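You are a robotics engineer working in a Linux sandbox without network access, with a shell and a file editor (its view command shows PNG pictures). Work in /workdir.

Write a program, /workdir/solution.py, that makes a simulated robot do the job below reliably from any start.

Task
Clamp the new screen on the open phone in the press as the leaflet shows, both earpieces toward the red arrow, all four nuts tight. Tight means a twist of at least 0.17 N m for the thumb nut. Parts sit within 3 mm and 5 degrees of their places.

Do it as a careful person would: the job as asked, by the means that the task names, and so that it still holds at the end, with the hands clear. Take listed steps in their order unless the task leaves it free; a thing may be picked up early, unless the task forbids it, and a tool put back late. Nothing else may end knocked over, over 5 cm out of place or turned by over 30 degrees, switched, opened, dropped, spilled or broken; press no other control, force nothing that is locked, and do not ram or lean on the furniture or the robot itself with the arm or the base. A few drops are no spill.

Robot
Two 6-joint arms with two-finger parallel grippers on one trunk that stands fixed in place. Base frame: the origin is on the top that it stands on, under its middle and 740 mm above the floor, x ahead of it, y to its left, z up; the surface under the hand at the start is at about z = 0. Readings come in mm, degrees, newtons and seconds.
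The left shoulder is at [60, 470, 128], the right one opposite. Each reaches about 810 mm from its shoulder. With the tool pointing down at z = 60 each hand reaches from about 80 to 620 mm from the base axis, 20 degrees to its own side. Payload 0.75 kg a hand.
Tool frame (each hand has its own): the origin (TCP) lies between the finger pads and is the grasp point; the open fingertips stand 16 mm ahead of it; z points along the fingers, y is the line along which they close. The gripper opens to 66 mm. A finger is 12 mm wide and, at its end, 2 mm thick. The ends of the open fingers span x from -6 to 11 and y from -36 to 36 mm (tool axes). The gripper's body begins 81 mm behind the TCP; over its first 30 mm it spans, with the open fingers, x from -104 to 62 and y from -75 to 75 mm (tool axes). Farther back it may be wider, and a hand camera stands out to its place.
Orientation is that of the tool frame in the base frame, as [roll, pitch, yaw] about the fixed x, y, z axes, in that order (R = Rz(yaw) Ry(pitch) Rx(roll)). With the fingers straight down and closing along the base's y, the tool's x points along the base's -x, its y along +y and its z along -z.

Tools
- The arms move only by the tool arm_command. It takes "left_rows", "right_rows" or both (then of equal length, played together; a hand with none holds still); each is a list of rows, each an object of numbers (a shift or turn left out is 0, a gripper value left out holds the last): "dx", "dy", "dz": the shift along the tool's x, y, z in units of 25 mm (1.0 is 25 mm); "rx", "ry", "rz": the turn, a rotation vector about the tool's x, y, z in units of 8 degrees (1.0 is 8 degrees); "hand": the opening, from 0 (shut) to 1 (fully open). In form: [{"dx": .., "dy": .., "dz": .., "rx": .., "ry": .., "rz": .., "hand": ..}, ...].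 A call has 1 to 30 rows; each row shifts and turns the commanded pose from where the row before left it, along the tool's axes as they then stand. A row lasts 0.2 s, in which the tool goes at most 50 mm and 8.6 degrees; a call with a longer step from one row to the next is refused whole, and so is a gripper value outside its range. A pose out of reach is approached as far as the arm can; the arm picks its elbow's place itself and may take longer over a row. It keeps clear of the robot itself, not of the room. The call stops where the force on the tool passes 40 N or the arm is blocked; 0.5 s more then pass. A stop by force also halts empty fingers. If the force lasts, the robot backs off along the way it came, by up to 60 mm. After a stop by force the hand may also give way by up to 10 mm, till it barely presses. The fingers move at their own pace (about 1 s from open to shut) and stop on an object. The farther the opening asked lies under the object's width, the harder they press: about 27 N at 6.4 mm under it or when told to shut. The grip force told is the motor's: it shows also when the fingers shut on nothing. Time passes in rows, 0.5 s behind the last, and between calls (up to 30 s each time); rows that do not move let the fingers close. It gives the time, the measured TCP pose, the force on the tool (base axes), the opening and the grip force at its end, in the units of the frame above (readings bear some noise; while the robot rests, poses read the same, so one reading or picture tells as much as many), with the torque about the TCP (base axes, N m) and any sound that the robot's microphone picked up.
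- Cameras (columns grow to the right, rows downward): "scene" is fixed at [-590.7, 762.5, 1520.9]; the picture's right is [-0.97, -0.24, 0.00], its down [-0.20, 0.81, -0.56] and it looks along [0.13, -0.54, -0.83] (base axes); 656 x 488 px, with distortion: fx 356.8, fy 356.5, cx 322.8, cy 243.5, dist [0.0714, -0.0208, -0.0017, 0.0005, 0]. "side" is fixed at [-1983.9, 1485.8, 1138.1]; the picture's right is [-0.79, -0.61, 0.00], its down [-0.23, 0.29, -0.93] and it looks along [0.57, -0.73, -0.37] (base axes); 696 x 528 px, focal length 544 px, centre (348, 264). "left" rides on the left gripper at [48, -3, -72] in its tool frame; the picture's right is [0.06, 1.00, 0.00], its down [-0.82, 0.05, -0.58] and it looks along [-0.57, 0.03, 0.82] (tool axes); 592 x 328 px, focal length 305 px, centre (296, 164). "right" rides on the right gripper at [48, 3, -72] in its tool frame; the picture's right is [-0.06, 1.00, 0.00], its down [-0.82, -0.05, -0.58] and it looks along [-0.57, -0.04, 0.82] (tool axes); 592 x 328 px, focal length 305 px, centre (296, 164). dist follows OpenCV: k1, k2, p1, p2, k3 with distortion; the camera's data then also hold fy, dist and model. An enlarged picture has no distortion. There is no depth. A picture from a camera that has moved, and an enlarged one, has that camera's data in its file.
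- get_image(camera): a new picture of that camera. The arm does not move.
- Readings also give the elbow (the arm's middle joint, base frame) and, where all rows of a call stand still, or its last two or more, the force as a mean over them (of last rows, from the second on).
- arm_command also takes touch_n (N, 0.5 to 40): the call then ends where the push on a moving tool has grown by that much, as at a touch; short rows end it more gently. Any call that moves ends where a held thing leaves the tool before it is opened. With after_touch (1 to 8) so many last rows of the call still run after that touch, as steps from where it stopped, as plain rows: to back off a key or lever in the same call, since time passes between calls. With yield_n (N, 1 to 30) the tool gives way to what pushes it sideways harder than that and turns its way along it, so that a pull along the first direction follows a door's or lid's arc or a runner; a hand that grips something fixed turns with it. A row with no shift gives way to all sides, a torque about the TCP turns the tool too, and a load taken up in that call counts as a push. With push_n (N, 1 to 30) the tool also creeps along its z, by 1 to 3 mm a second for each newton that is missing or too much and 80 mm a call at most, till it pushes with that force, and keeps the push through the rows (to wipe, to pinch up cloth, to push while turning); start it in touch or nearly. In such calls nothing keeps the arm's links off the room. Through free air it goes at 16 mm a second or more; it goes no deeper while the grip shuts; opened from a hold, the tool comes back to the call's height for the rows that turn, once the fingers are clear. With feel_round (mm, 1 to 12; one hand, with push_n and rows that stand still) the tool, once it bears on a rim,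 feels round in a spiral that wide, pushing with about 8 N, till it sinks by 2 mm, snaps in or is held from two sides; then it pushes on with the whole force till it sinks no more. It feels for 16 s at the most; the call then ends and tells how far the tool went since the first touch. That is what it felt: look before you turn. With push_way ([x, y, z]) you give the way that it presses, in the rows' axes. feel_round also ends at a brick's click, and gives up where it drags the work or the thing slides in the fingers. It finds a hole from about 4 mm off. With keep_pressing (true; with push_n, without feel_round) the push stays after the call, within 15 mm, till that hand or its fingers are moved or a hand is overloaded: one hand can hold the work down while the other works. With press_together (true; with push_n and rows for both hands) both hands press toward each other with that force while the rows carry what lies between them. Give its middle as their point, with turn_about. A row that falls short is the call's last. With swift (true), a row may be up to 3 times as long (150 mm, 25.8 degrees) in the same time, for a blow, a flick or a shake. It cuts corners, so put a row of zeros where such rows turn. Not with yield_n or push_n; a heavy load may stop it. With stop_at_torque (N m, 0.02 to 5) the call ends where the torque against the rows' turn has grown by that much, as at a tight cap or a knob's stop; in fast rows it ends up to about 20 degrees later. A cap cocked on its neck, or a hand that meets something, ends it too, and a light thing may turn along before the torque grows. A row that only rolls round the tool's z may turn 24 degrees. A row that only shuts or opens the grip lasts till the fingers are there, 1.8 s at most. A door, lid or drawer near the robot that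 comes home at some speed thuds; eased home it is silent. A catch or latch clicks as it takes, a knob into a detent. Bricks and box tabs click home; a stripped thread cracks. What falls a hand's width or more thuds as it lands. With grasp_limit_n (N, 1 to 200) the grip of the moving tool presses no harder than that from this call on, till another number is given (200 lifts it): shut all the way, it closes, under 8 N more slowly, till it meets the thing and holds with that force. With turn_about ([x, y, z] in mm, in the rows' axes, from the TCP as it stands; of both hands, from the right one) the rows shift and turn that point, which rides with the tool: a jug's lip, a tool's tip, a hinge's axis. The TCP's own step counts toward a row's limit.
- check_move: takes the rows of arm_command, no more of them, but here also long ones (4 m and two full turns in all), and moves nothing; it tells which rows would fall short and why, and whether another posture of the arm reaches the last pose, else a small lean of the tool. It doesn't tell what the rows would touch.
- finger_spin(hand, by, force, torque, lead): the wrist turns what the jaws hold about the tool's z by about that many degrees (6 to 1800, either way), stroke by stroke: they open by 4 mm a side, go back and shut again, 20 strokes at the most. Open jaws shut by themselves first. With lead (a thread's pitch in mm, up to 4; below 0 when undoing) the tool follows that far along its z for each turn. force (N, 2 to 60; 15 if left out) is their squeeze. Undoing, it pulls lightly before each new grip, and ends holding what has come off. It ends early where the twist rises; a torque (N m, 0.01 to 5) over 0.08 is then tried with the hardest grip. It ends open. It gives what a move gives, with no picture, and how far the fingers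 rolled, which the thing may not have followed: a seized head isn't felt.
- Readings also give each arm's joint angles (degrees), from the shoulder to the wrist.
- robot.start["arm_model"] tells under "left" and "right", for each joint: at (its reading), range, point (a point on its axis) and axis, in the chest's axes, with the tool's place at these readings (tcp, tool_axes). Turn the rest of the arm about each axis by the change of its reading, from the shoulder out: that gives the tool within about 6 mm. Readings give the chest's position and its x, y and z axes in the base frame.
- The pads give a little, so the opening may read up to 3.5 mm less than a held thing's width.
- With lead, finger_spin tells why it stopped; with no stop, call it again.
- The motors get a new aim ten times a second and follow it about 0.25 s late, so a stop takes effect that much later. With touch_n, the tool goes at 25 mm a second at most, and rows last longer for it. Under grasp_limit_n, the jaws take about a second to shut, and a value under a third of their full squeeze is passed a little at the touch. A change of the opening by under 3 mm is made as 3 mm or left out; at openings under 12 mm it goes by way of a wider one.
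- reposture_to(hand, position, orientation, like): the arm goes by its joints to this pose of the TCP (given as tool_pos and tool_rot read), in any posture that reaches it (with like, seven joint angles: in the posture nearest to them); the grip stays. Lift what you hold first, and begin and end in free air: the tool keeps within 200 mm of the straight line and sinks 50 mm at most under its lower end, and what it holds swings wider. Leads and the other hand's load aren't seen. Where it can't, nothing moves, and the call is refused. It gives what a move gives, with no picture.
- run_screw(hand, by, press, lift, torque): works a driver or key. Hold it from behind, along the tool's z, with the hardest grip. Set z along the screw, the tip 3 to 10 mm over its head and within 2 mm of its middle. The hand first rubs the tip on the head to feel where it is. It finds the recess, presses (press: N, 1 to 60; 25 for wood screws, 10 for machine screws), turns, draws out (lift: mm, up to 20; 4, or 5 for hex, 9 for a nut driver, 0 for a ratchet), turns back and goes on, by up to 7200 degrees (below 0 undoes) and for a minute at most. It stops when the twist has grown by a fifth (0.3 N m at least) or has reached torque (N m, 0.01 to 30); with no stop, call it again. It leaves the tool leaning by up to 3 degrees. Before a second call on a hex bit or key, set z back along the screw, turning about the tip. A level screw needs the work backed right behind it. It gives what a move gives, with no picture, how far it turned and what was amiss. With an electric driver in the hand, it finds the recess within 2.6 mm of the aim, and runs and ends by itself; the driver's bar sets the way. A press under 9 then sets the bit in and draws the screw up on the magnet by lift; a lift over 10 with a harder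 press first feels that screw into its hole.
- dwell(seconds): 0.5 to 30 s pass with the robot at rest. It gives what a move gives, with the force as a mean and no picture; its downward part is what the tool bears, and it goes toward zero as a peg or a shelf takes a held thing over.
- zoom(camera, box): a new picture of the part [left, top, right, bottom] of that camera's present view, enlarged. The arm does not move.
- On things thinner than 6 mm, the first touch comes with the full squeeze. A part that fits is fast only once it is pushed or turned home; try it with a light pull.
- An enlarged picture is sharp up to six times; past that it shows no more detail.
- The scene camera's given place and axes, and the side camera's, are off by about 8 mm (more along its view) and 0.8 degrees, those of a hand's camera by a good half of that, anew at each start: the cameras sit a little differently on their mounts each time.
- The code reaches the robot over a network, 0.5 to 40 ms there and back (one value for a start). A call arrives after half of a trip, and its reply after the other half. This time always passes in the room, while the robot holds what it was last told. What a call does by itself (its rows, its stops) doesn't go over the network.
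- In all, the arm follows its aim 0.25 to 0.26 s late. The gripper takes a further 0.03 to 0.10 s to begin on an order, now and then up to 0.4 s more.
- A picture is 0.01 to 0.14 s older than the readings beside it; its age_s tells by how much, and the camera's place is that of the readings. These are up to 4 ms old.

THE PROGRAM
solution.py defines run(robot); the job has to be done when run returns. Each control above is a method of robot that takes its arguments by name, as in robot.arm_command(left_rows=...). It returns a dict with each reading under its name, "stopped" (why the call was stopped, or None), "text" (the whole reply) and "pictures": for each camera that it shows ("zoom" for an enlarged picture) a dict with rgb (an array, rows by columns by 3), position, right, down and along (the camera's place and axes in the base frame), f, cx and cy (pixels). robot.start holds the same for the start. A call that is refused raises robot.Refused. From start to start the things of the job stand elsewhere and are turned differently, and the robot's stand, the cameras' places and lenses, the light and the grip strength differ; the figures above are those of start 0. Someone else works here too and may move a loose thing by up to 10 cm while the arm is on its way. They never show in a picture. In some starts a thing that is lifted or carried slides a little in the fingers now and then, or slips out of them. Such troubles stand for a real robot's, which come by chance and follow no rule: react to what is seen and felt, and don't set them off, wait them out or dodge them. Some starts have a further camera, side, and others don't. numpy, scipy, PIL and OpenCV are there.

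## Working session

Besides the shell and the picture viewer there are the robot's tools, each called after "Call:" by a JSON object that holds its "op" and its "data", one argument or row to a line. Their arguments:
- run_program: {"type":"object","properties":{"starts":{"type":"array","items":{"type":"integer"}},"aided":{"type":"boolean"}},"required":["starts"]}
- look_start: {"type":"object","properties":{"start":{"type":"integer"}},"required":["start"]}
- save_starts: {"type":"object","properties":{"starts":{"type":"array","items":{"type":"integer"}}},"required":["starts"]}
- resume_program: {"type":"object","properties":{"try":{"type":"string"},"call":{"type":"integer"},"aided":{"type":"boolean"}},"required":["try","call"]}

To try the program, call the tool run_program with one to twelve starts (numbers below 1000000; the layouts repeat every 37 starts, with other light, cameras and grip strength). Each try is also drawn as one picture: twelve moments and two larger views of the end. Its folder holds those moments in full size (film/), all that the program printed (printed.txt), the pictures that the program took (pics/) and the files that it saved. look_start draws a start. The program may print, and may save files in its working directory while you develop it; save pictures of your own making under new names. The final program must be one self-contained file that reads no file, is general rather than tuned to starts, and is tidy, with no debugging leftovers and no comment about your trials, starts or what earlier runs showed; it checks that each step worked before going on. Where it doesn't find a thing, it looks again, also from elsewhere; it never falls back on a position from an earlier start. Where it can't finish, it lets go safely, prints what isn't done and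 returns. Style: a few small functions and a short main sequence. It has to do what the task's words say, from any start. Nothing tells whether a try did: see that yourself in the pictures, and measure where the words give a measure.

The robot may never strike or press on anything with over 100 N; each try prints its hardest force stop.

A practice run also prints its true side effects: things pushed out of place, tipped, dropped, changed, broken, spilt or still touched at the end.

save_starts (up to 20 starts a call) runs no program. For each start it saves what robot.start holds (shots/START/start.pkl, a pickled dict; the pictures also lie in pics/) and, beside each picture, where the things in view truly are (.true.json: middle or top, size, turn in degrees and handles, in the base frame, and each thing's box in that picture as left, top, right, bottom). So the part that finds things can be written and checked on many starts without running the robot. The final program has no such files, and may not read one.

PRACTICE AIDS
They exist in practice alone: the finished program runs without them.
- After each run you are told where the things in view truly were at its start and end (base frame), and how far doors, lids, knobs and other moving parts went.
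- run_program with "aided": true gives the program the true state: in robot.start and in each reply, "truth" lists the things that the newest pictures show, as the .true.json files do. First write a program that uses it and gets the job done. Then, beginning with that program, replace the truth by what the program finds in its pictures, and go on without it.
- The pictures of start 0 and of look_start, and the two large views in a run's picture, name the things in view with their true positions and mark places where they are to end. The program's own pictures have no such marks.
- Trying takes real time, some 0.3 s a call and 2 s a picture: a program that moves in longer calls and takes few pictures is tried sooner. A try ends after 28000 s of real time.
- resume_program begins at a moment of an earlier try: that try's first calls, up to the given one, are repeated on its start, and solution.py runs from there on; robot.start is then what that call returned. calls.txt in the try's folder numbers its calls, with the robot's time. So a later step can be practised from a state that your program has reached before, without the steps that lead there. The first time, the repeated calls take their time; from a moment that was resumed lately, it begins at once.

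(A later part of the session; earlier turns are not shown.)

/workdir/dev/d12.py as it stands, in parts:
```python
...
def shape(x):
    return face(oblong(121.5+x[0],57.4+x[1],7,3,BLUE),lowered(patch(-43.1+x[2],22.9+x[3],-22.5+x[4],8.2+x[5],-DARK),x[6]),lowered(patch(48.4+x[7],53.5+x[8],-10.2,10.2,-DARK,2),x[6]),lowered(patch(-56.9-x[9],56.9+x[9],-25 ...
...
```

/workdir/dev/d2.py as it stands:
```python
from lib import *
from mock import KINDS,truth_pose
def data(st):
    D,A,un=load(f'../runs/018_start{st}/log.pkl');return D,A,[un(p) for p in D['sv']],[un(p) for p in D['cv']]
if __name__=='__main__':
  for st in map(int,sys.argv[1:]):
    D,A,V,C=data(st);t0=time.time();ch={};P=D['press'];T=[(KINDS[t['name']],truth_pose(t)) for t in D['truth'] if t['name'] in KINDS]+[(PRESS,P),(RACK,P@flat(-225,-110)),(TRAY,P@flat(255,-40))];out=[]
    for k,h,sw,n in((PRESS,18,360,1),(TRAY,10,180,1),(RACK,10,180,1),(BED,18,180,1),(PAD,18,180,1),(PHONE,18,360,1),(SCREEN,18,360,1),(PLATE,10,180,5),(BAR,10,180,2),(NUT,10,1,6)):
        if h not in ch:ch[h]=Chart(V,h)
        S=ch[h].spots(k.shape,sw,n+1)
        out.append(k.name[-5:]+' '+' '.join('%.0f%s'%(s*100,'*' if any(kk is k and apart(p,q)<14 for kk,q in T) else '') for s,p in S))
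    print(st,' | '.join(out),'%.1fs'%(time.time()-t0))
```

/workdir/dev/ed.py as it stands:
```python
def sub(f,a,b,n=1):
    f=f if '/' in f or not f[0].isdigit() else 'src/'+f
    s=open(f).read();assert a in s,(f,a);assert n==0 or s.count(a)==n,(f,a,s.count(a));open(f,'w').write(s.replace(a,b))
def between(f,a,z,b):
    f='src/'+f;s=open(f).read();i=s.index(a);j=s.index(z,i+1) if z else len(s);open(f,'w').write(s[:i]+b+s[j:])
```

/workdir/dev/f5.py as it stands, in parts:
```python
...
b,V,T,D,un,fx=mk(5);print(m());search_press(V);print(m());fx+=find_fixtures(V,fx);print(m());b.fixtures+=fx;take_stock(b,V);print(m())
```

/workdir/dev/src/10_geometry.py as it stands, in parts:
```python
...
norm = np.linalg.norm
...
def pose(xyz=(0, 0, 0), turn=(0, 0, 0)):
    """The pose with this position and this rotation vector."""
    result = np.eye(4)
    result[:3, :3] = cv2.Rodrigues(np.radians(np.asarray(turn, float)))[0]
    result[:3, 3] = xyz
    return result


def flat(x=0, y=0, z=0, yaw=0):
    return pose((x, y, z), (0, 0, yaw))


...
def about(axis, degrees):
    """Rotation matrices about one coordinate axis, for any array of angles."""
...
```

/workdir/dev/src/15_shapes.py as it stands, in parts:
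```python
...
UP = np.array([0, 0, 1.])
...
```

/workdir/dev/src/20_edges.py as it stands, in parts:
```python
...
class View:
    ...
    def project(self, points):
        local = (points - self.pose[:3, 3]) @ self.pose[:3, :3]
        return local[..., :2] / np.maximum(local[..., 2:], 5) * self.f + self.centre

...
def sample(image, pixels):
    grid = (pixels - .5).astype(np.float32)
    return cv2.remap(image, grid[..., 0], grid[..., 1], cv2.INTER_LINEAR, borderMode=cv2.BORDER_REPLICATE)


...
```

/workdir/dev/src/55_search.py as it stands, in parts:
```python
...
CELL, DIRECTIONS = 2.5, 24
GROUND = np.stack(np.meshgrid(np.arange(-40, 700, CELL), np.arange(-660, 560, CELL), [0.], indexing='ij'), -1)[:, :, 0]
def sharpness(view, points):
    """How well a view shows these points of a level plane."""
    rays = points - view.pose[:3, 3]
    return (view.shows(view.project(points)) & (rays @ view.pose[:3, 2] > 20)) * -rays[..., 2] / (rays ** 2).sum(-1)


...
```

```bash
cd /workdir/dev; cat f5.py | head -20; python3 - <<'E'
from ed import *
between('55_search.py','class Chart:',None,'''class Chart:
    """The colour steps in one level plane, each cell as the two sharpest views show it."""

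    def __init__(self, views, height):
        self.height, points = height, GROUND + height * UP
        weights = np.array([cv2.erode(sharpness(view, points).astype(np.float32), np.ones((3, 3))) for view in views])
        order = np.argsort(weights, 0)[:-3:-1]
        self.slopes = np.zeros((2, 3) + order.shape, np.float32)
        for number, view in enumerate(views):
            blur = max(CELL * view.f / (view.pose[2, 3] - height) / 3, .5)
            image = 2 * np.sqrt(sample(cv2.GaussianBlur(view.rgb, (0, 0), blur), view.project(points)) + 20)
            np.copyto(self.slopes, np.moveaxis(np.gradient(image, axis=(0, 1)), -1, 1)[:, :, None], where=order == number)
        weights = np.take_along_axis(weights, order, 0) ** 2
        self.weights = weights / (weights.sum(0) + 1e-12)

    def response(self, direction, *tint):
        """Where edges with this outward direction and colour step lie, from 0 to 255."""
        across, along = np.tensordot(np.float32(about(2, direction * 360 / DIRECTIONS).T[:2, :2]), self.slopes, 1)
        step = np.tensordot(np.float32(tint), across, 1) if any(tint) else abs(across).mean(0)
        step = np.clip(step - abs(along).mean(0), 0, None)
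        return np.pad(cv2.dilate(np.uint8(255 * (self.weights * step / (step + .35)).sum(0) + .5), np.ones((2, 2))), 100)

    def spots(self, shape, sweep, count):
        """The likeliest places of a shape, turned by up to sweep degrees: pairs of score and pose."""
        rows, response = shape(1e4 * UP + 1), functools.cache(self.response)
        rows = rows[::1 + len(rows) // 80]
        best, yaws = np.zeros((2,) + GROUND.shape[:2], np.float32)
        for yaw in np.arange(0, sweep, np.degrees(2 * CELL / norm(rows[:, :2], axis=1).max())):
            cells = (rows[:, :3] @ about(2, yaw).T / CELL + 100).round().astype(int)
            directions = ((np.degrees(np.arctan2(rows[:, 7], rows[:, 6])) + yaw) * DIRECTIONS / 360).round() % DIRECTIONS
            score = np.zeros(best.shape, np.uint16)
            for (i, j, _), direction, tint in zip(cells, directions, rows[:, 9:]):
                score += response(direction, *tint)[i:i + best.shape[0], j:j + best.shape[1]]
            yaws[score > best], best = yaw, np.maximum(best, score)
        peaks = np.argwhere(best == cv2.dilate(best, np.ones((9, 9))))
        peaks = peaks[np.argsort(-best[tuple(peaks.T)])[:count]]
        return [(best[i, j] / 255 / len(rows), flat(*GROUND[i, j, :2] - CELL / 2, self.height, yaws[i, j])) for i, j in peaks]
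''')
E
cat d6.py; time python3 f5.py 2>&1 | tail -5 | cut -c1-250
```

```text
from d6 import *
import resource
m=lambda:resource.getrusage(0).ru_maxrss//1024
lib.log=lambda *a:None
b,V,T,D,un,fx=mk(5);print(m());search_press(V);print(m());fx+=find_fixtures(V,fx);print(m());b.fixtures+=fx;take_stock(b,V);print(m())
from d2 import *
import lib
def mk(st):
    run='018' if os.path.exists(f'../runs/018_start{st}') else '016'
    D,A,un=load(f'../runs/{run}_start{st}/log.pkl');V=[un(p) for p in D['sv']];b=Bench(FakeRobot(D['start']));b.arms=[A['right'],A['left']];P=b.press=D['press']
    for a in b.arms: x,y,_=a.links.shoulder; a.home=flat(x+260,y,230)@DOWN
    fx=[Thing(PRESS,P)]+[Thing(STUD,P@flat(*at,STUD_HEIGHT)) for at in STUDS]
    T=[(KINDS[t['name']],truth_pose(t)) for t in D.get('truth',D['start']['truth']) if t['name'] in KINDS];return b,V,T,D,un,fx
def stocked(st):
    b,V,T,D,un,fx=mk(st);fx+=find_fixtures(V,fx);b.fixtures+=fx
    b.hints=[Thing(PIN,fx[-1].pose@flat(*at)) for at in RACK_HOLES]+[Thing(PIN,b.press@flat(*at,PIN_HEIGHT)) for at in HOLES]
    take_stock(b,V);return b,V,T,D,un
if __name__=='__main__':
  for st in map(int,sys.argv[1:]):
    L=[];lib.log=lambda *a:L.append(a)
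    t0=time.time();b,V,T,D,un=stocked(st)
    pickle.dump(([(t.kind.name,t.pose) for t in b.things],[(t.kind.name,t.pose) for t in b.fixtures[8:]]),open(f'/tmp/stock{st}.pkl','wb'))
    err=[(t.kind.name[-4:],round(min([norm(Thing(k,q).middle-t.middle) for k,q in T if k is t.kind] or [-1]))) for t in b.things if t.kind is not PIN]
    print('==',st,'%.0fs'%(time.time()-t0),[float(a[3]) for a in L if 'fixture' in a[0]],'missing',[k.name for k in PARTS if b.missing(k)],[e for e in err if e[1]>4],flush=True)
147
185
237
281
real	0m23.756s
user	0m42.194s
sys	0m0.610s
```

```bash
cd /workdir/dev; wc -l src/*.py; cat src/10_geometry.py src/11_debug.py src/15_shapes.py src/16_parts.py
```

```text
  121 src/10_geometry.py
   12 src/11_debug.py
   71 src/15_shapes.py
   72 src/16_parts.py
  147 src/20_edges.py
  215 src/30_arm.py
   79 src/40_calibrate.py
   86 src/50_world.py
   51 src/55_search.py
  140 src/60_bench.py
   98 src/65_stock.py
   80 src/66_survey.py
  159 src/70_handling.py
   89 src/75_nuts.py
  133 src/80_job.py
 1553 total
"""Clamp a new screen on an open phone in the screen press.

Units are mm and degrees; a pose is a 4 x 4 matrix.  The pose of a thing is
that of the middle of its top face, with x along its length and z up.
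"""
import collections
import contextlib
import functools
import itertools

import cv2
import numpy as np
from scipy.ndimage import gaussian_filter1d
from scipy.optimize import least_squares
from scipy.spatial.transform import Rotation

inv = np.linalg.inv
norm = np.linalg.norm


class Trouble(Exception):
    """A step did not work out."""


# ---------------------------------------------------------------- geometry

def pose(xyz=(0, 0, 0), turn=(0, 0, 0)):
    """The pose with this position and this rotation vector."""
    result = np.eye(4)
    result[:3, :3] = cv2.Rodrigues(np.radians(np.asarray(turn, float)))[0]
    result[:3, 3] = xyz
    return result


def flat(x=0, y=0, z=0, yaw=0):
    return pose((x, y, z), (0, 0, yaw))


def twist(frame):
    """Position and rotation vector of a pose, as six numbers."""
    return np.r_[frame[:3, 3], Rotation.from_matrix(frame[:3, :3]).as_rotvec(degrees=True)]


def apply(frame, points):
    return points @ frame[:3, :3].T + frame[:3, 3]


def raised(frame, height):
    return flat(z=height) @ frame


def yaw_of(frame):
    return np.degrees(np.arctan2(frame[1, 0], frame[0, 0]))


def lean_of(frame):
    return np.degrees(np.arccos(np.clip(frame[2, 2], -1, 1)))


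def apart(a, b):
    """Horizontal distance between two poses."""
    return norm(a[:2, 3] - b[:2, 3])


def on_axis(axis, frame):
    """A pose, set straight and centred on the z axis of another."""
    local = inv(axis) @ frame
    return axis @ flat(z=local[2, 3], yaw=yaw_of(local))


def unit(vectors):
    return vectors / (norm(vectors, axis=-1, keepdims=True) + 1e-12)


def about(axis, degrees):
    """Rotation matrices about one coordinate axis, for any array of angles."""
    angle = np.radians(degrees)
    i, j = (axis + 1) % 3, (axis + 2) % 3
    result = np.zeros(np.shape(angle) + (3, 3))
    result[..., axis, axis] = 1
    result[..., i, i] = result[..., j, j] = np.cos(angle)
    result[..., j, i] = np.sin(angle)
    result[..., i, j] = -np.sin(angle)
    return result


class Linkage:
    """Forward and inverse kinematics of one arm; both take arrays of cases."""

    def __init__(self, model, chest):
        shoulder, elbow, wrist = np.array(model['point'])[[1, 3, 5]]
        rise = elbow - shoulder
        self.shoulder = shoulder + chest
        self.upper, self.fore, self.hand = norm(rise), norm(wrist - elbow), norm(model['tcp'] - wrist)
        ahead = rise[:2] @ unit((wrist - shoulder)[:2])
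        self.crank = np.degrees(np.arctan2(ahead, rise[2])) - model['at'][1]
        self.limits = np.delete(model['range'], 2, 0).T

    def forward(self, q):
        waist = about(2, q[..., 0])
        upper = waist @ about(1, q[..., 1] + self.crank)
        fore = waist @ about(1, q[..., 1] + q[..., 2] - 90)
        tool = fore @ about(0, q[..., 3]) @ about(1, q[..., 4]) @ about(0, q[..., 5]) @ about(1, 90)
        result = np.zeros(q.shape[:-1] + (4, 4))
        result[..., :3, :3], result[..., 3, 3] = tool, 1
        result[..., :3, 3] = (self.shoulder + self.upper * upper[..., 2]
                              + self.fore * fore[..., 0] + self.hand * tool[..., 2])
        return result

    def inverse(self, tool):
        x, y, z = np.moveaxis(tool[..., :3, 3] - self.hand * tool[..., :3, 2] - self.shoulder, -1, 0)
        cosine = (x * x + y * y + z * z - self.upper ** 2 - self.fore ** 2) / (2 * self.upper * self.fore)
        bend = np.arccos(np.clip(cosine, -1, 1))
        slope = (np.arctan2(np.hypot(x, y), z)
                 - np.arctan2(self.fore * np.sin(bend), self.upper + self.fore * np.cos(bend)))
        waist = np.arctan2(y, x)
        fore = about(2, np.degrees(waist)) @ about(1, np.degrees(slope + bend) - 90)
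        m = fore.swapaxes(-1, -2) @ tool[..., :3, :3] @ about(1, -90)
        q = np.stack([waist, slope, bend, np.arctan2(m[..., 1, 0], -m[..., 2, 0]),
                      np.arccos(np.clip(m[..., 0, 0], -1, 1)), np.arctan2(m[..., 0, 1], m[..., 0, 2])], -1)
        return np.degrees(q) + [0, -self.crank, self.crank, 0, 0, 0]


import pickle, time
_OUT = []
def log(*a):
    if not _OUT: _OUT.append(open('out.txt', 'w')); np.set_printoptions(precision=2, suppress=True, linewidth=220)
    print(*a, file=_OUT[0], flush=True)
def tail(reply): return ' | '.join(l for l in reply['text'].split('\n') if not l.startswith(('left_', 'right_', 'chest', 'clock')))[:500]
DATA = []
def pack(v): return dict(side=v.arm.side, q=v.q, opening=v.opening, rgb=v.rgb.round().astype(np.uint8), f=v.f, cx=v.centre[0], cy=v.centre[1])
KEEP = {}
def names(things): return [(o.kind.name, o.kind.size, o.kind.radius, o.pose) for o in things]


# ---------------------------------------------------------------- what the things look like
# A shape takes the eye's place in the thing's frame and gives the edges that show from there:
# rows of point, tangent, outward direction and colour step from inside to outside (zero: any).

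GAMMA, FAINTEST_EDGE, EDGE_NOISE, SEARCH_REACH = 2.4, 2.5, .8, 60
ANY, DARK = np.zeros(3), np.ones(3) / 3
RED, GREEN, BLUE, YELLOW = np.array([[-1, .5, .5], [.5, -1, .5], [.7, 0, -.7], [-.5, -.5, 1]])
WOOD = np.array([-.7, 0, .7])
UP = np.array([0, 0, 1.])

PRESS_TOP, STUD_HEIGHT, PIN_HEIGHT = 18, 52.4, 32
HOLES = [(y, x) for y in (66.8, -66.8) for x in (14.5, -14.5)]
STUDS = [(y, x) for y in (38.3, -38.3) for x in (32.8, -32.8)]
SCREWS = [(y, x) for y in (90, -90) for x in (50, -50)]
ARROW = np.array([[80, -16, 1.5], [96, 0, 1.5], [80, 16, 1.5]])
FINGER_HULL = np.array([[x, y, z] for z, xs, ys in ((17, (-7, 9), (-.5, 3)), (-45, (-36, 28), (-1, 22)))
                        for x in xs for y in ys], float)


def edges(points, tangents, outward, tint):
    return np.hstack(np.broadcast_arrays(points, tangents, outward, tint))


def line(a, b, count, outward=None, tint=ANY):
    a, b = np.array(a, float), np.array(b, float)
    points = a + (np.arange(count)[:, None] + 1) / (count + 1) * (b - a)
    return edges(points, unit(b - a), np.cross(unit(b - a), UP) if outward is None else outward, tint)


def arc(centre, radius, count, tint=ANY, start=0, sweep=360):
    turns = about(2, start + (np.arange(count) + .5) / count * sweep)
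    return edges(centre + radius * turns[:, :, 0], turns[:, :, 1], turns[:, :, 0], tint)


def oblong(length, width, radius, pitch, tint=ANY):
    """A rectangle with round corners."""
    parts = []
    for quarter, (a, b) in enumerate([(length / 2, width / 2), (width / 2, length / 2)] * 2):
        turn = about(2, 90 * quarter)
        parts += [line(turn @ [a, radius - b, 0], turn @ [a, b - radius, 0], int(2 * (b - radius) / pitch), tint=tint),
                  arc(turn @ [a - radius, b - radius, 0], radius, int(radius / pitch + 1), tint, 90 * quarter, 90)]
    return np.vstack(parts)


def facing(rim, eye):
    """Which edges of a top face have their side wall turned to the eye."""
    return ((eye - rim[:, :3]) * rim[:, 6:9]).sum(1) > 0


def lowered(rim, depth):
    return rim - np.eye(12)[2] * depth


PRESS_RIM = oblong(200, 120, 6.5, 4, DARK)
PRESS_MARKS = np.vstack([arc((*at, 0), 5.6, 14, DARK) for at in HOLES]
                        + [arc((*at, 1.1), 2.7, 8, -DARK) for at in SCREWS]
                        + [line(ARROW[i - 1], ARROW[i], 8, tint=RED) for i in range(3)])


def press_shape(eye):
    return np.vstack([PRESS_RIM[~facing(PRESS_RIM, eye)], PRESS_MARKS])


def finger_shape(opening):
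    one = np.vstack([line((17.1, 12.2, -20), (9.7, -.4, 14), 14, [1, 0, 0], DARK),
                     line((7.5, 0, 16.4), (-1.8, 0, 16.4), 10, [0, -1, 0], DARK),
                     line((-1.8, 0, 16.4), (-9.8, 0, -30), 20, [0, -1, 0], DARK)]) + np.eye(12)[1] * opening / 2
    both = np.vstack([one, one * np.r_[[1, -1, 1] * 3, 1, 1, 1]])
    return lambda eye: both


def prism(rim, height):
    """The outline of a convex prism under a rim."""
    up = np.eye(12)[8]
    return lambda eye: np.vstack([rim[facing(rim, eye) != (eye[2] > 0)] + up,
                                  lowered(rim[facing(rim, eye) != (eye[2] < -height)], height) - up])


def flanks(eye, radius, top, bottom, count, tint):
    """The two lines along which a cylinder's wall turns out of sight."""
    angle = np.degrees(np.arctan2(eye[1], eye[0]) + np.arccos(min(radius / norm(eye[:2]), 1)) * np.array([1, -1]))
    return np.vstack([line(radius * out + top * UP, radius * out + bottom * UP, count, out, tint)
                      for out in about(2, angle)[:, :, 0]])


def placed(shape, frame):
    """A shape as it stands in another frame."""
    def there(eye):
        points, tangents, outward, tints = np.split(shape(apply(inv(frame), eye)), 4, 1)
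        return edges(apply(frame, points), tangents @ frame[:3, :3].T, outward @ frame[:3, :3].T, tints)
    return there


def patch(left, right, near, far, tint, pitch=4):
    """A rectangle printed on a top face."""
    return oblong(right - left, far - near, .5, pitch, tint) + np.r_[(left + right) / 2, (near + far) / 2, np.zeros(10)]


def face(*parts):
    """A shape that looks the same from everywhere above it."""
    rows = np.vstack(parts)
    return lambda eye: rows


def slab_shape(tint, width=57.4, marks=()):
    return face(oblong(121.5, width, 7, 3, tint), *marks)


PHONE_MARKS = [lowered(mark, -.2) for mark in (patch(-43.6, 22.9, -22.5, 8.3, -DARK), patch(48.7, 53.9, -10.2, 10.2, -DARK, 2),
                                               patch(-57.4, 57.4, -25.7, 25.7, DARK))]
SCREEN_MARKS = [patch(-54.5, 44.1, -25.5, 25.5, DARK, 3), patch(49.8, 53.4, -10.3, 10.3, DARK, 2)]
BAR_TOP = face(oblong(89.6, 17.6, 2, 2, YELLOW), *[arc((x, 0, 0), 4, 14, DARK) for x in (32.8, -32.8)])
NUT_CORNERS = 12.54 * about(2, np.arange(12) * 30)[:, :, 0]
NUT_HEAD = prism(np.vstack([line(NUT_CORNERS[i - 1], NUT_CORNERS[i], 4, tint=DARK) for i in range(12)]), 10.4)
NUT_BORE, NUT_COLLAR = arc((0, 0, 0), 3.33, 16), arc((0, 0, -14), 7, 24)
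PIN_FLAT = arc((0, 0, 0), 3.62, 16)


def nut_shape(eye):
    parts = [NUT_HEAD(eye)]
    slope = (eye[2] + 7) / norm(eye)
    if slope > .3:
        parts.append(NUT_BORE)
    if slope < -.3:
        parts += [NUT_COLLAR, lowered(NUT_BORE, 14)]
    if abs(slope) < .6:
        parts.append(flanks(eye, 12.3, 0, -10.4, 6, DARK))
    if abs(slope) <= .3:
        parts += [NUT_COLLAR[facing(NUT_COLLAR, eye) != (slope < 0)], flanks(eye, 7, -11.5, -14, 2, ANY)]
    return np.vstack(parts)


def pin_shape(length):
    """A pin that shows this far down from its top."""
    body = prism(arc((0, 0, 0), 5, 24), length - 2.2)
    return lambda eye: np.vstack([lowered(body(eye + 2.2 * UP), 2.2), PIN_FLAT,
                                  flanks(eye, 5, -2.2, -length, 14, ANY)])


LEAFLET_FOOT = face(line((-210, 0, 0), (210, 0, 0), 28, tint=-DARK),
                    line((210, 0, 0), (210, 30, 0), 12, tint=-DARK), line((-210, 30, 0), (-210, 0, 0), 12, tint=-DARK))
```

```bash
cd /workdir/dev; cat src/30_arm.py src/50_world.py
```

```text
# ---------------------------------------------------------------- moving an arm

DOWN = pose(turn=(0, 180, 0))
FULL_OPENING, STRAIGHTEST_ELBOW = 66, 27
DESCENT = np.array([1, 1, 1, 1, -1, 1])  # the side from which each joint runs up to an exact pose
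RUN_UP = DESCENT * [.45, .6, .6, .6, .6, .8]
FINEST_SCALE = 4.5  # pixels per mm


def tool_pose(readings, side):
    turn = Rotation.from_euler('xyz', readings[side + '_tool_rot'], degrees=True)
    return pose(readings[side + '_tool_pos'], turn.as_rotvec(degrees=True))


def camera_pose(picture):
    turn = Rotation.from_matrix(np.transpose([picture['right'], picture['down'], picture['along']]))
    return pose(picture['position'], turn.as_rotvec(degrees=True))


class Arm:
    """One arm.  Poses are true ones; q (measured) and aim (commanded) are the motors' angles."""

    def __init__(self, robot, side):
        start = robot.start
        self.robot, self.side = robot, side
        self.links = Linkage(start['arm_model'][side], np.array(start['chest position']))
        self.stated_mount = inv(tool_pose(start, side)) @ camera_pose(start['pictures'][side])
        self.mount, self.offsets, self.base = self.stated_mount, np.zeros(6), np.eye(4)
        self.read(start)
        self.aim = self.q
        self.bias = np.zeros(6)  # what the aim needs on top of sag and friction, as learned on the way
        self.load = self.hold = None  # the thing in the hand, and its pose in the tool's frame

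    def read(self, reply):
        self.reply = reply
        self.q = self.links.inverse(tool_pose(reply, self.side))
        self.opening = reply[self.side + '_opening']

    def heed(self, reply):
        """Take in the reply to a move; False if the move was cut short."""
        self.read(reply)
        if reply['stopped']:
            self.aim = self.q
            log('STOP', reply['stopped'][:90], self.tool[:3, 3], reply['clock'])
            if self.load and 'left the tool' in reply['stopped']:
                raise Trouble('the %s slipped out of the fingers' % self.load.kind.name)
        if 'sound' in reply['text'].lower(): log('SOUND', [l for l in reply['text'].split('\n') if 'sound' in l.lower()])
        return not reply['stopped'] and 'short' not in reply['text']

    def tool_at(self, q):
        return self.base @ self.links.forward(q + self.offsets)

    def joints_for(self, tool):
        return self.links.inverse(inv(self.base) @ tool) - self.offsets

    @property
    def tool(self):
        return self.tool_at(self.q)

    def reaches(self, tool):
        q = self.joints_for(tool)
        low, high = self.links.limits
        straight = np.minimum(q[..., 2], q[..., 2] + self.offsets[2]) < STRAIGHTEST_ELBOW
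        return ((q > low + 8) & (q < high - 8)).all(-1) & ~straight & (q[..., 4] > 15) & (abs(q[..., 3]) < 80)

    def aim_for(self, q, way):
        """The aim that brings the joints to q against their sag and friction, going this way."""
        lever = (2 * self.links.upper * np.sin(np.radians(q[1] + self.links.crank))
                 + 1.3 * self.links.fore * np.sin(np.radians(q[1] + q[2])))
        sag = np.array([0, -.1 - .00175 * lever, -.28, 0, -.1, .1])
        play = np.array([.14, .62 + .00085 * abs(lever), .5, .17, .22, .25])
        return q + sag + way * play

    def jump(self, aim):
        """Set the aim outright.  Over a short way this lands more exactly than rows do."""
        goal = self.links.forward(aim)
        turn = Rotation.from_matrix(goal[:3, :3]).as_euler('xyz', degrees=True)
        try:
            reply = self.robot.reposture_to(hand=self.side, position=goal[:3, 3].tolist(), orientation=turn.tolist(),
                                            like=list(self.reply[self.side + '_joint angles']))
        except self.robot.Refused as e:
            log('JUMP REFUSED', e)
            reply = self.robot.arm_command(**{self.side + '_rows': self.rows([aim])[:30]})
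        self.aim = aim
        self.heed(reply)

    def sync(self):
        """Stay, and make the aim known again after a call that moved it."""
        self.aim = self.q
        self.jump(self.aim_for(self.q, 0))

    def rows(self, aims):
        """The rows that lead through these aims."""
        fine = [self.aim]
        for aim in aims:
            step = twist(inv(self.links.forward(fine[-1])) @ self.links.forward(aim))
            fine += list(np.linspace(fine[-1], aim, 2 + int(max(norm(step[:3]) / 46, norm(step[3:]) / 8.2)))[1:])
        frames, self.aim = self.links.forward(np.array(fine)), fine[-1]
        steps = [twist(inv(a) @ b) / [25, 25, 25, 8, 8, 8] for a, b in zip(frames, frames[1:])]
        return [dict(zip(('dx', 'dy', 'dz', 'rx', 'ry', 'rz'), step.tolist())) for step in steps]

    def play(self, rows, **limits):
        """False if the robot stopped on the way."""
        for first in range(0, len(rows), 30):
            if not self.heed(self.robot.arm_command(**{self.side + '_rows': rows[first:first + 30]}, **limits)):
                if not self.reply['stopped']: log('SHORT', tail(self.reply))
                self.sync()
                return False
        return True

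    def roll(self, degrees, **limits):
        """Turn the last joint alone; False if the robot stopped on the way."""
        count = 1 + int(abs(degrees) / 23.9)
        self.aim = self.aim + degrees * np.eye(6)[5]
        return self.play([dict(rz=float(degrees) / count / 8)] * count, **limits)

    def follow(self, path, opening=None):
        """Take the joints through a list of angles; False if the robot stopped on the way."""
        aims, before, way = [], self.q, np.zeros(6)
        for q in path:
            way = np.where(abs(q - before) > .04, np.sign(q - before), way)
            aims.append(self.aim_for(q, way))
            before = q
        rows = self.rows(aims)
        if opening is not None:
            rows[0]['hand'] = min(opening / FULL_OPENING, 1)
        return self.play(rows)

    def rest(self):
        """Let the arm come to rest where it is, with no joint on the point of slipping."""
        self.follow([self.q])

    def set_fingers(self, opening):
        self.rest()
        self.play([dict(hand=min(opening / FULL_OPENING, 1))])

    def leaned(self, tool):
        """The pose, leaned outward as far as the arm needs to reach it."""
        axis = np.cross(unit((tool[:3, 3] - self.links.shoulder) * [1, 1, 0]), UP)
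        options = np.array([pose(turn=axis * lean) @ tool for lean in range(31)])
        options[:, :3, 3] = tool[:3, 3]
        return options[self.reaches(options).argmax()]

    def course(self, start, goal, pace=40):
        """The joints' angles from pose to pose, by pace mm a row, never lower than the straight way."""
        first, last = self.joints_for(start), self.joints_for(goal)
        count = 1 + int(max(norm(goal[:3, 3] - start[:3, 3]) / pace, abs(last - first).max() / 16))
        frames = self.tool_at(np.linspace(first, last, count + 1)[1:])
        line = np.linspace(start[:3, 3], goal[:3, 3], count + 1)[1:]
        if apart(start, goal) < 80:
            frames[:, :3, 3] = line
        else:
            frames[:, 2, 3] = np.maximum(frames[:, 2, 3], line[:, 2])
        return list(self.joints_for(frames))

    def glide(self, goal, pace=40, opening=None):
        return self.follow(self.course(self.tool, goal, pace), opening)

    def rise(self, height, pace=3):
        return self.glide(raised(self.tool, height), pace)

    def step(self, tool):
        """Make one exact move down to a pose; returns how far each joint is from there."""
        q = self.joints_for(tool)
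        self.jump(self.aim_for(q, DESCENT) + self.bias)
        self.read(self.robot.dwell(seconds=.5))
        return q - self.q

    def learn(self, lag):
        self.bias = np.clip(self.bias + lag, -.7, .7)

    def hover(self, goal, within, point=np.zeros(3)):
        """Come down on a pose in free air, until a point of the tool meets its place."""
        for attempt in range(7):
            self.jump(self.aim_for(self.joints_for(goal) - RUN_UP, -DESCENT))
            lag = self.step(goal)
            miss = apply(goal, point) - apply(self.tool, point)
            log('   hover', miss, 'lag', lag, 'bias', self.bias)
            if norm(miss[:2]) < within * (1 + attempt / 5) and abs(miss[2]) < 1.2:
                return
            self.learn(lag * (.5 if attempt else .9))
        if norm(miss[:2]) > 3 or abs(miss[2]) > 7:
            raise Trouble('the %s hand does not get to its place' % self.side)

    def sink(self, goal, stride=7):
        """Go straight down to a pose in steps; False if something is in the way."""
        height = self.tool[2, 3] - goal[2, 3]
        for left in np.linspace(height, 0, 2 + int(abs(height) / stride))[1:]:
            lag = self.step(raised(goal, left))
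            short = self.tool[2, 3] - goal[2, 3] - left
            log('   sink', round(left, 1), (raised(goal, left) - self.tool)[:3, 3], self.reply[self.side + '_contact_force'])
            if short > 5:
                return False
            if short < 2.2:
                self.learn(lag * [0, .3, .3, 0, .3, 0])
        if short > 2.2:
            self.step(raised(goal, -2.5))
        return self.tool[2, 3] - goal[2, 3] < 2.2

    def picture(self):
        self.rest()
        return View(self, self.robot.get_image(camera=self.side)['pictures'][self.side])

    def close_up(self, points):
        """An enlarged picture that shows these points."""
        self.rest()
        whole = View(self, self.robot.start['pictures'][self.side])
        pixels = np.clip(whole.project(points), 0, whole.size)
        half = whole.size / 2 * np.clip((np.ptp(pixels, axis=0) / whole.size).max(), 1 / 4, 1)
        middle = np.clip((pixels.min(0) + pixels.max(0)) / 2, half, whole.size - half)
        box = [int(round(edge)) for edge in np.r_[middle - half, middle + half]]
        picture = self.robot.zoom(camera=self.side, box=box)['pictures']['zoom']
        return View(self, picture, FINEST_SCALE * norm(points.mean(0) - whole.pose[:3, 3]) / picture['f'])


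# ---------------------------------------------------------------- things and the room they take

class Kind:
    """A kind of thing: its size, its looks, and how it is gripped."""

    def __init__(self, name, size, radius, shape=None, turns=(0, 180), hold=0, bite=0, count=1):
        self.name, self.size, self.radius, self.shape, self.count = name, np.array(size, float), radius, shape, count
        self.turns = np.array([flat(yaw=turn) for turn in turns])  # the turns that leave it the same
        self.hold, self.bite = hold, bite  # depth of the grip's middle, and how far the fingertips go past it

    def lying(self, roll=0, yaw=0):
        """The pose of one that is rolled over this far, with its middle at the origin."""
        return flat(yaw=yaw) @ pose(turn=(roll, 0, 0)) @ flat(z=self.size[2] / 2)


ROUND = range(0, 360, 30)
PIN = Kind('guide pin', (10, 10, 44), 5, pin_shape(42), ROUND, 12, 10, 4)
BED = Kind('bed', (121.5, 57.4, 8), 7, slab_shape(RED), hold=3, bite=3.8)
PHONE = Kind('phone', (121.5, 57.4, 8), 7, slab_shape(BLUE, marks=PHONE_MARKS), [0], 3, 3.8)
SCREEN = Kind('screen', (121.5, 57.4, 3), 7, slab_shape(ANY, marks=SCREEN_MARKS), [0], 1.5, 3)
PAD = Kind('pad', (121.5, 57.4, 8), 7, slab_shape(GREEN), hold=3, bite=3.8)
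PLATE = Kind('pressure plate', (121.5, 57.4, 8), 7, slab_shape(ANY), hold=3, bite=3.8)
BAR = Kind('clamp bar', (89.6, 17.6, 10), 2, BAR_TOP, hold=4, bite=4.5, count=2)
NUT = Kind('thumb nut', (25, 25, 14), 12.5, nut_shape, range(15, 360, 30), 4.5, 5.5, 4)
PARTS = [BED, PHONE, SCREEN, PAD, BAR, PLATE, NUT, PIN]
PRESS = Kind('press', (200, 120, PRESS_TOP), 6.5, press_shape, [0])
STUD = Kind('stud', (6, 6, STUD_HEIGHT), 3)
RACK = Kind('rack', (150, 80, 14), 4, face(oblong(150, 80, 4, 4, WOOD)))
TRAY = Kind('tray', (230, 220, 6), 4, face(oblong(230, 220, 4, 6, WOOD)))
LEAFLET = Kind('leaflet', (420, 328, 10), 0)
LEAFLET_SLOPE = pose(turn=(54, 0, 0)) @ flat(y=LEAFLET.size[1] / 2)  # from its foot to its middle
TRAY_RESTS = 14  # the parts lie on blocks of this height
RACK_HOLES = [(x, y, 34) for y in (20, -20) for x in (57, 19, -19, -57)]
TABLE = Kind('table', (4000, 4000, 100), 0)


class Thing:
    def __init__(self, kind, frame):
        self.kind, self.pose, self.seated = kind, frame, False

    def distance(self, points):
        """How far points are outside the thing (below zero: inside)."""
        half, radius = self.kind.size / 2, self.kind.radius
        beyond = abs(apply(inv(self.pose), points) + half * UP) - half + [radius, radius, 0]
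        beside = norm(np.maximum(beyond[..., :2], 0), axis=-1) + np.minimum(beyond[..., :2].max(-1), 0) - radius
        return np.hypot(np.maximum(beside, 0), np.maximum(beyond[..., 2], 0)) + np.minimum(np.maximum(beside, beyond[..., 2]), 0)

    @property
    def middle(self):
        return apply(self.pose, -self.kind.size[2] / 2 * UP)

    def points(self, margin=0):
        """Points on and in the box around the thing."""
        half = self.kind.size / 2
        return apply(self.pose, lattice(-half - margin, half + margin, 9) - half * UP)


def lattice(low, high, pitch):
    axes = [np.linspace(a, b, 2 + int((b - a) / pitch)) for a, b in zip(low, high)]
    return np.stack(np.meshgrid(*axes), -1).reshape(-1, 3)


def post(x, y, radius, height):
    return Thing(Kind('post', (2 * radius, 2 * radius, height), radius), flat(x, y, height))


TIP, PAD_MIDDLE = 16.4, 1.5
FINGER_SECTIONS = np.array([[-81, -40, 35, 42], [-45, -24, 28, 24], [-20, -9, 18, 13], [TIP, -5, 9, 2.5]])  # z, x, x, thickness
FINGER = np.vstack([lattice((back, 0, z), (front, thickness, z), 6 if z > -40 else 16) for z in np.r_[TIP:-40:-5, -45:-82:-12]
                    for back, front, thickness in [[np.interp(z, *FINGER_SECTIONS[:, [0, k]].T) for k in (1, 2, 3)]]])
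HAND = np.vstack([lattice((-108, -79, -111), (66, 79, -77), 18), lattice((32, -20, -77), (66, 20, -54), 18),
                  lattice((-45, -45, -240), (45, 45, -130), 30)])


def hand_points(opening):
    finger = FINGER + [0, opening / 2, 0]
    return np.vstack([finger, finger * [1, -1, 1], HAND])


def clearance(points, obstacles):
    """The least distance of points from the obstacles, up to 20 mm."""
    middle = points.mean(0)
    near = norm(points - middle, axis=1).max() + 20
    return min([thing.distance(points).min() for thing in obstacles if thing.distance(middle) < near] + [20])
```

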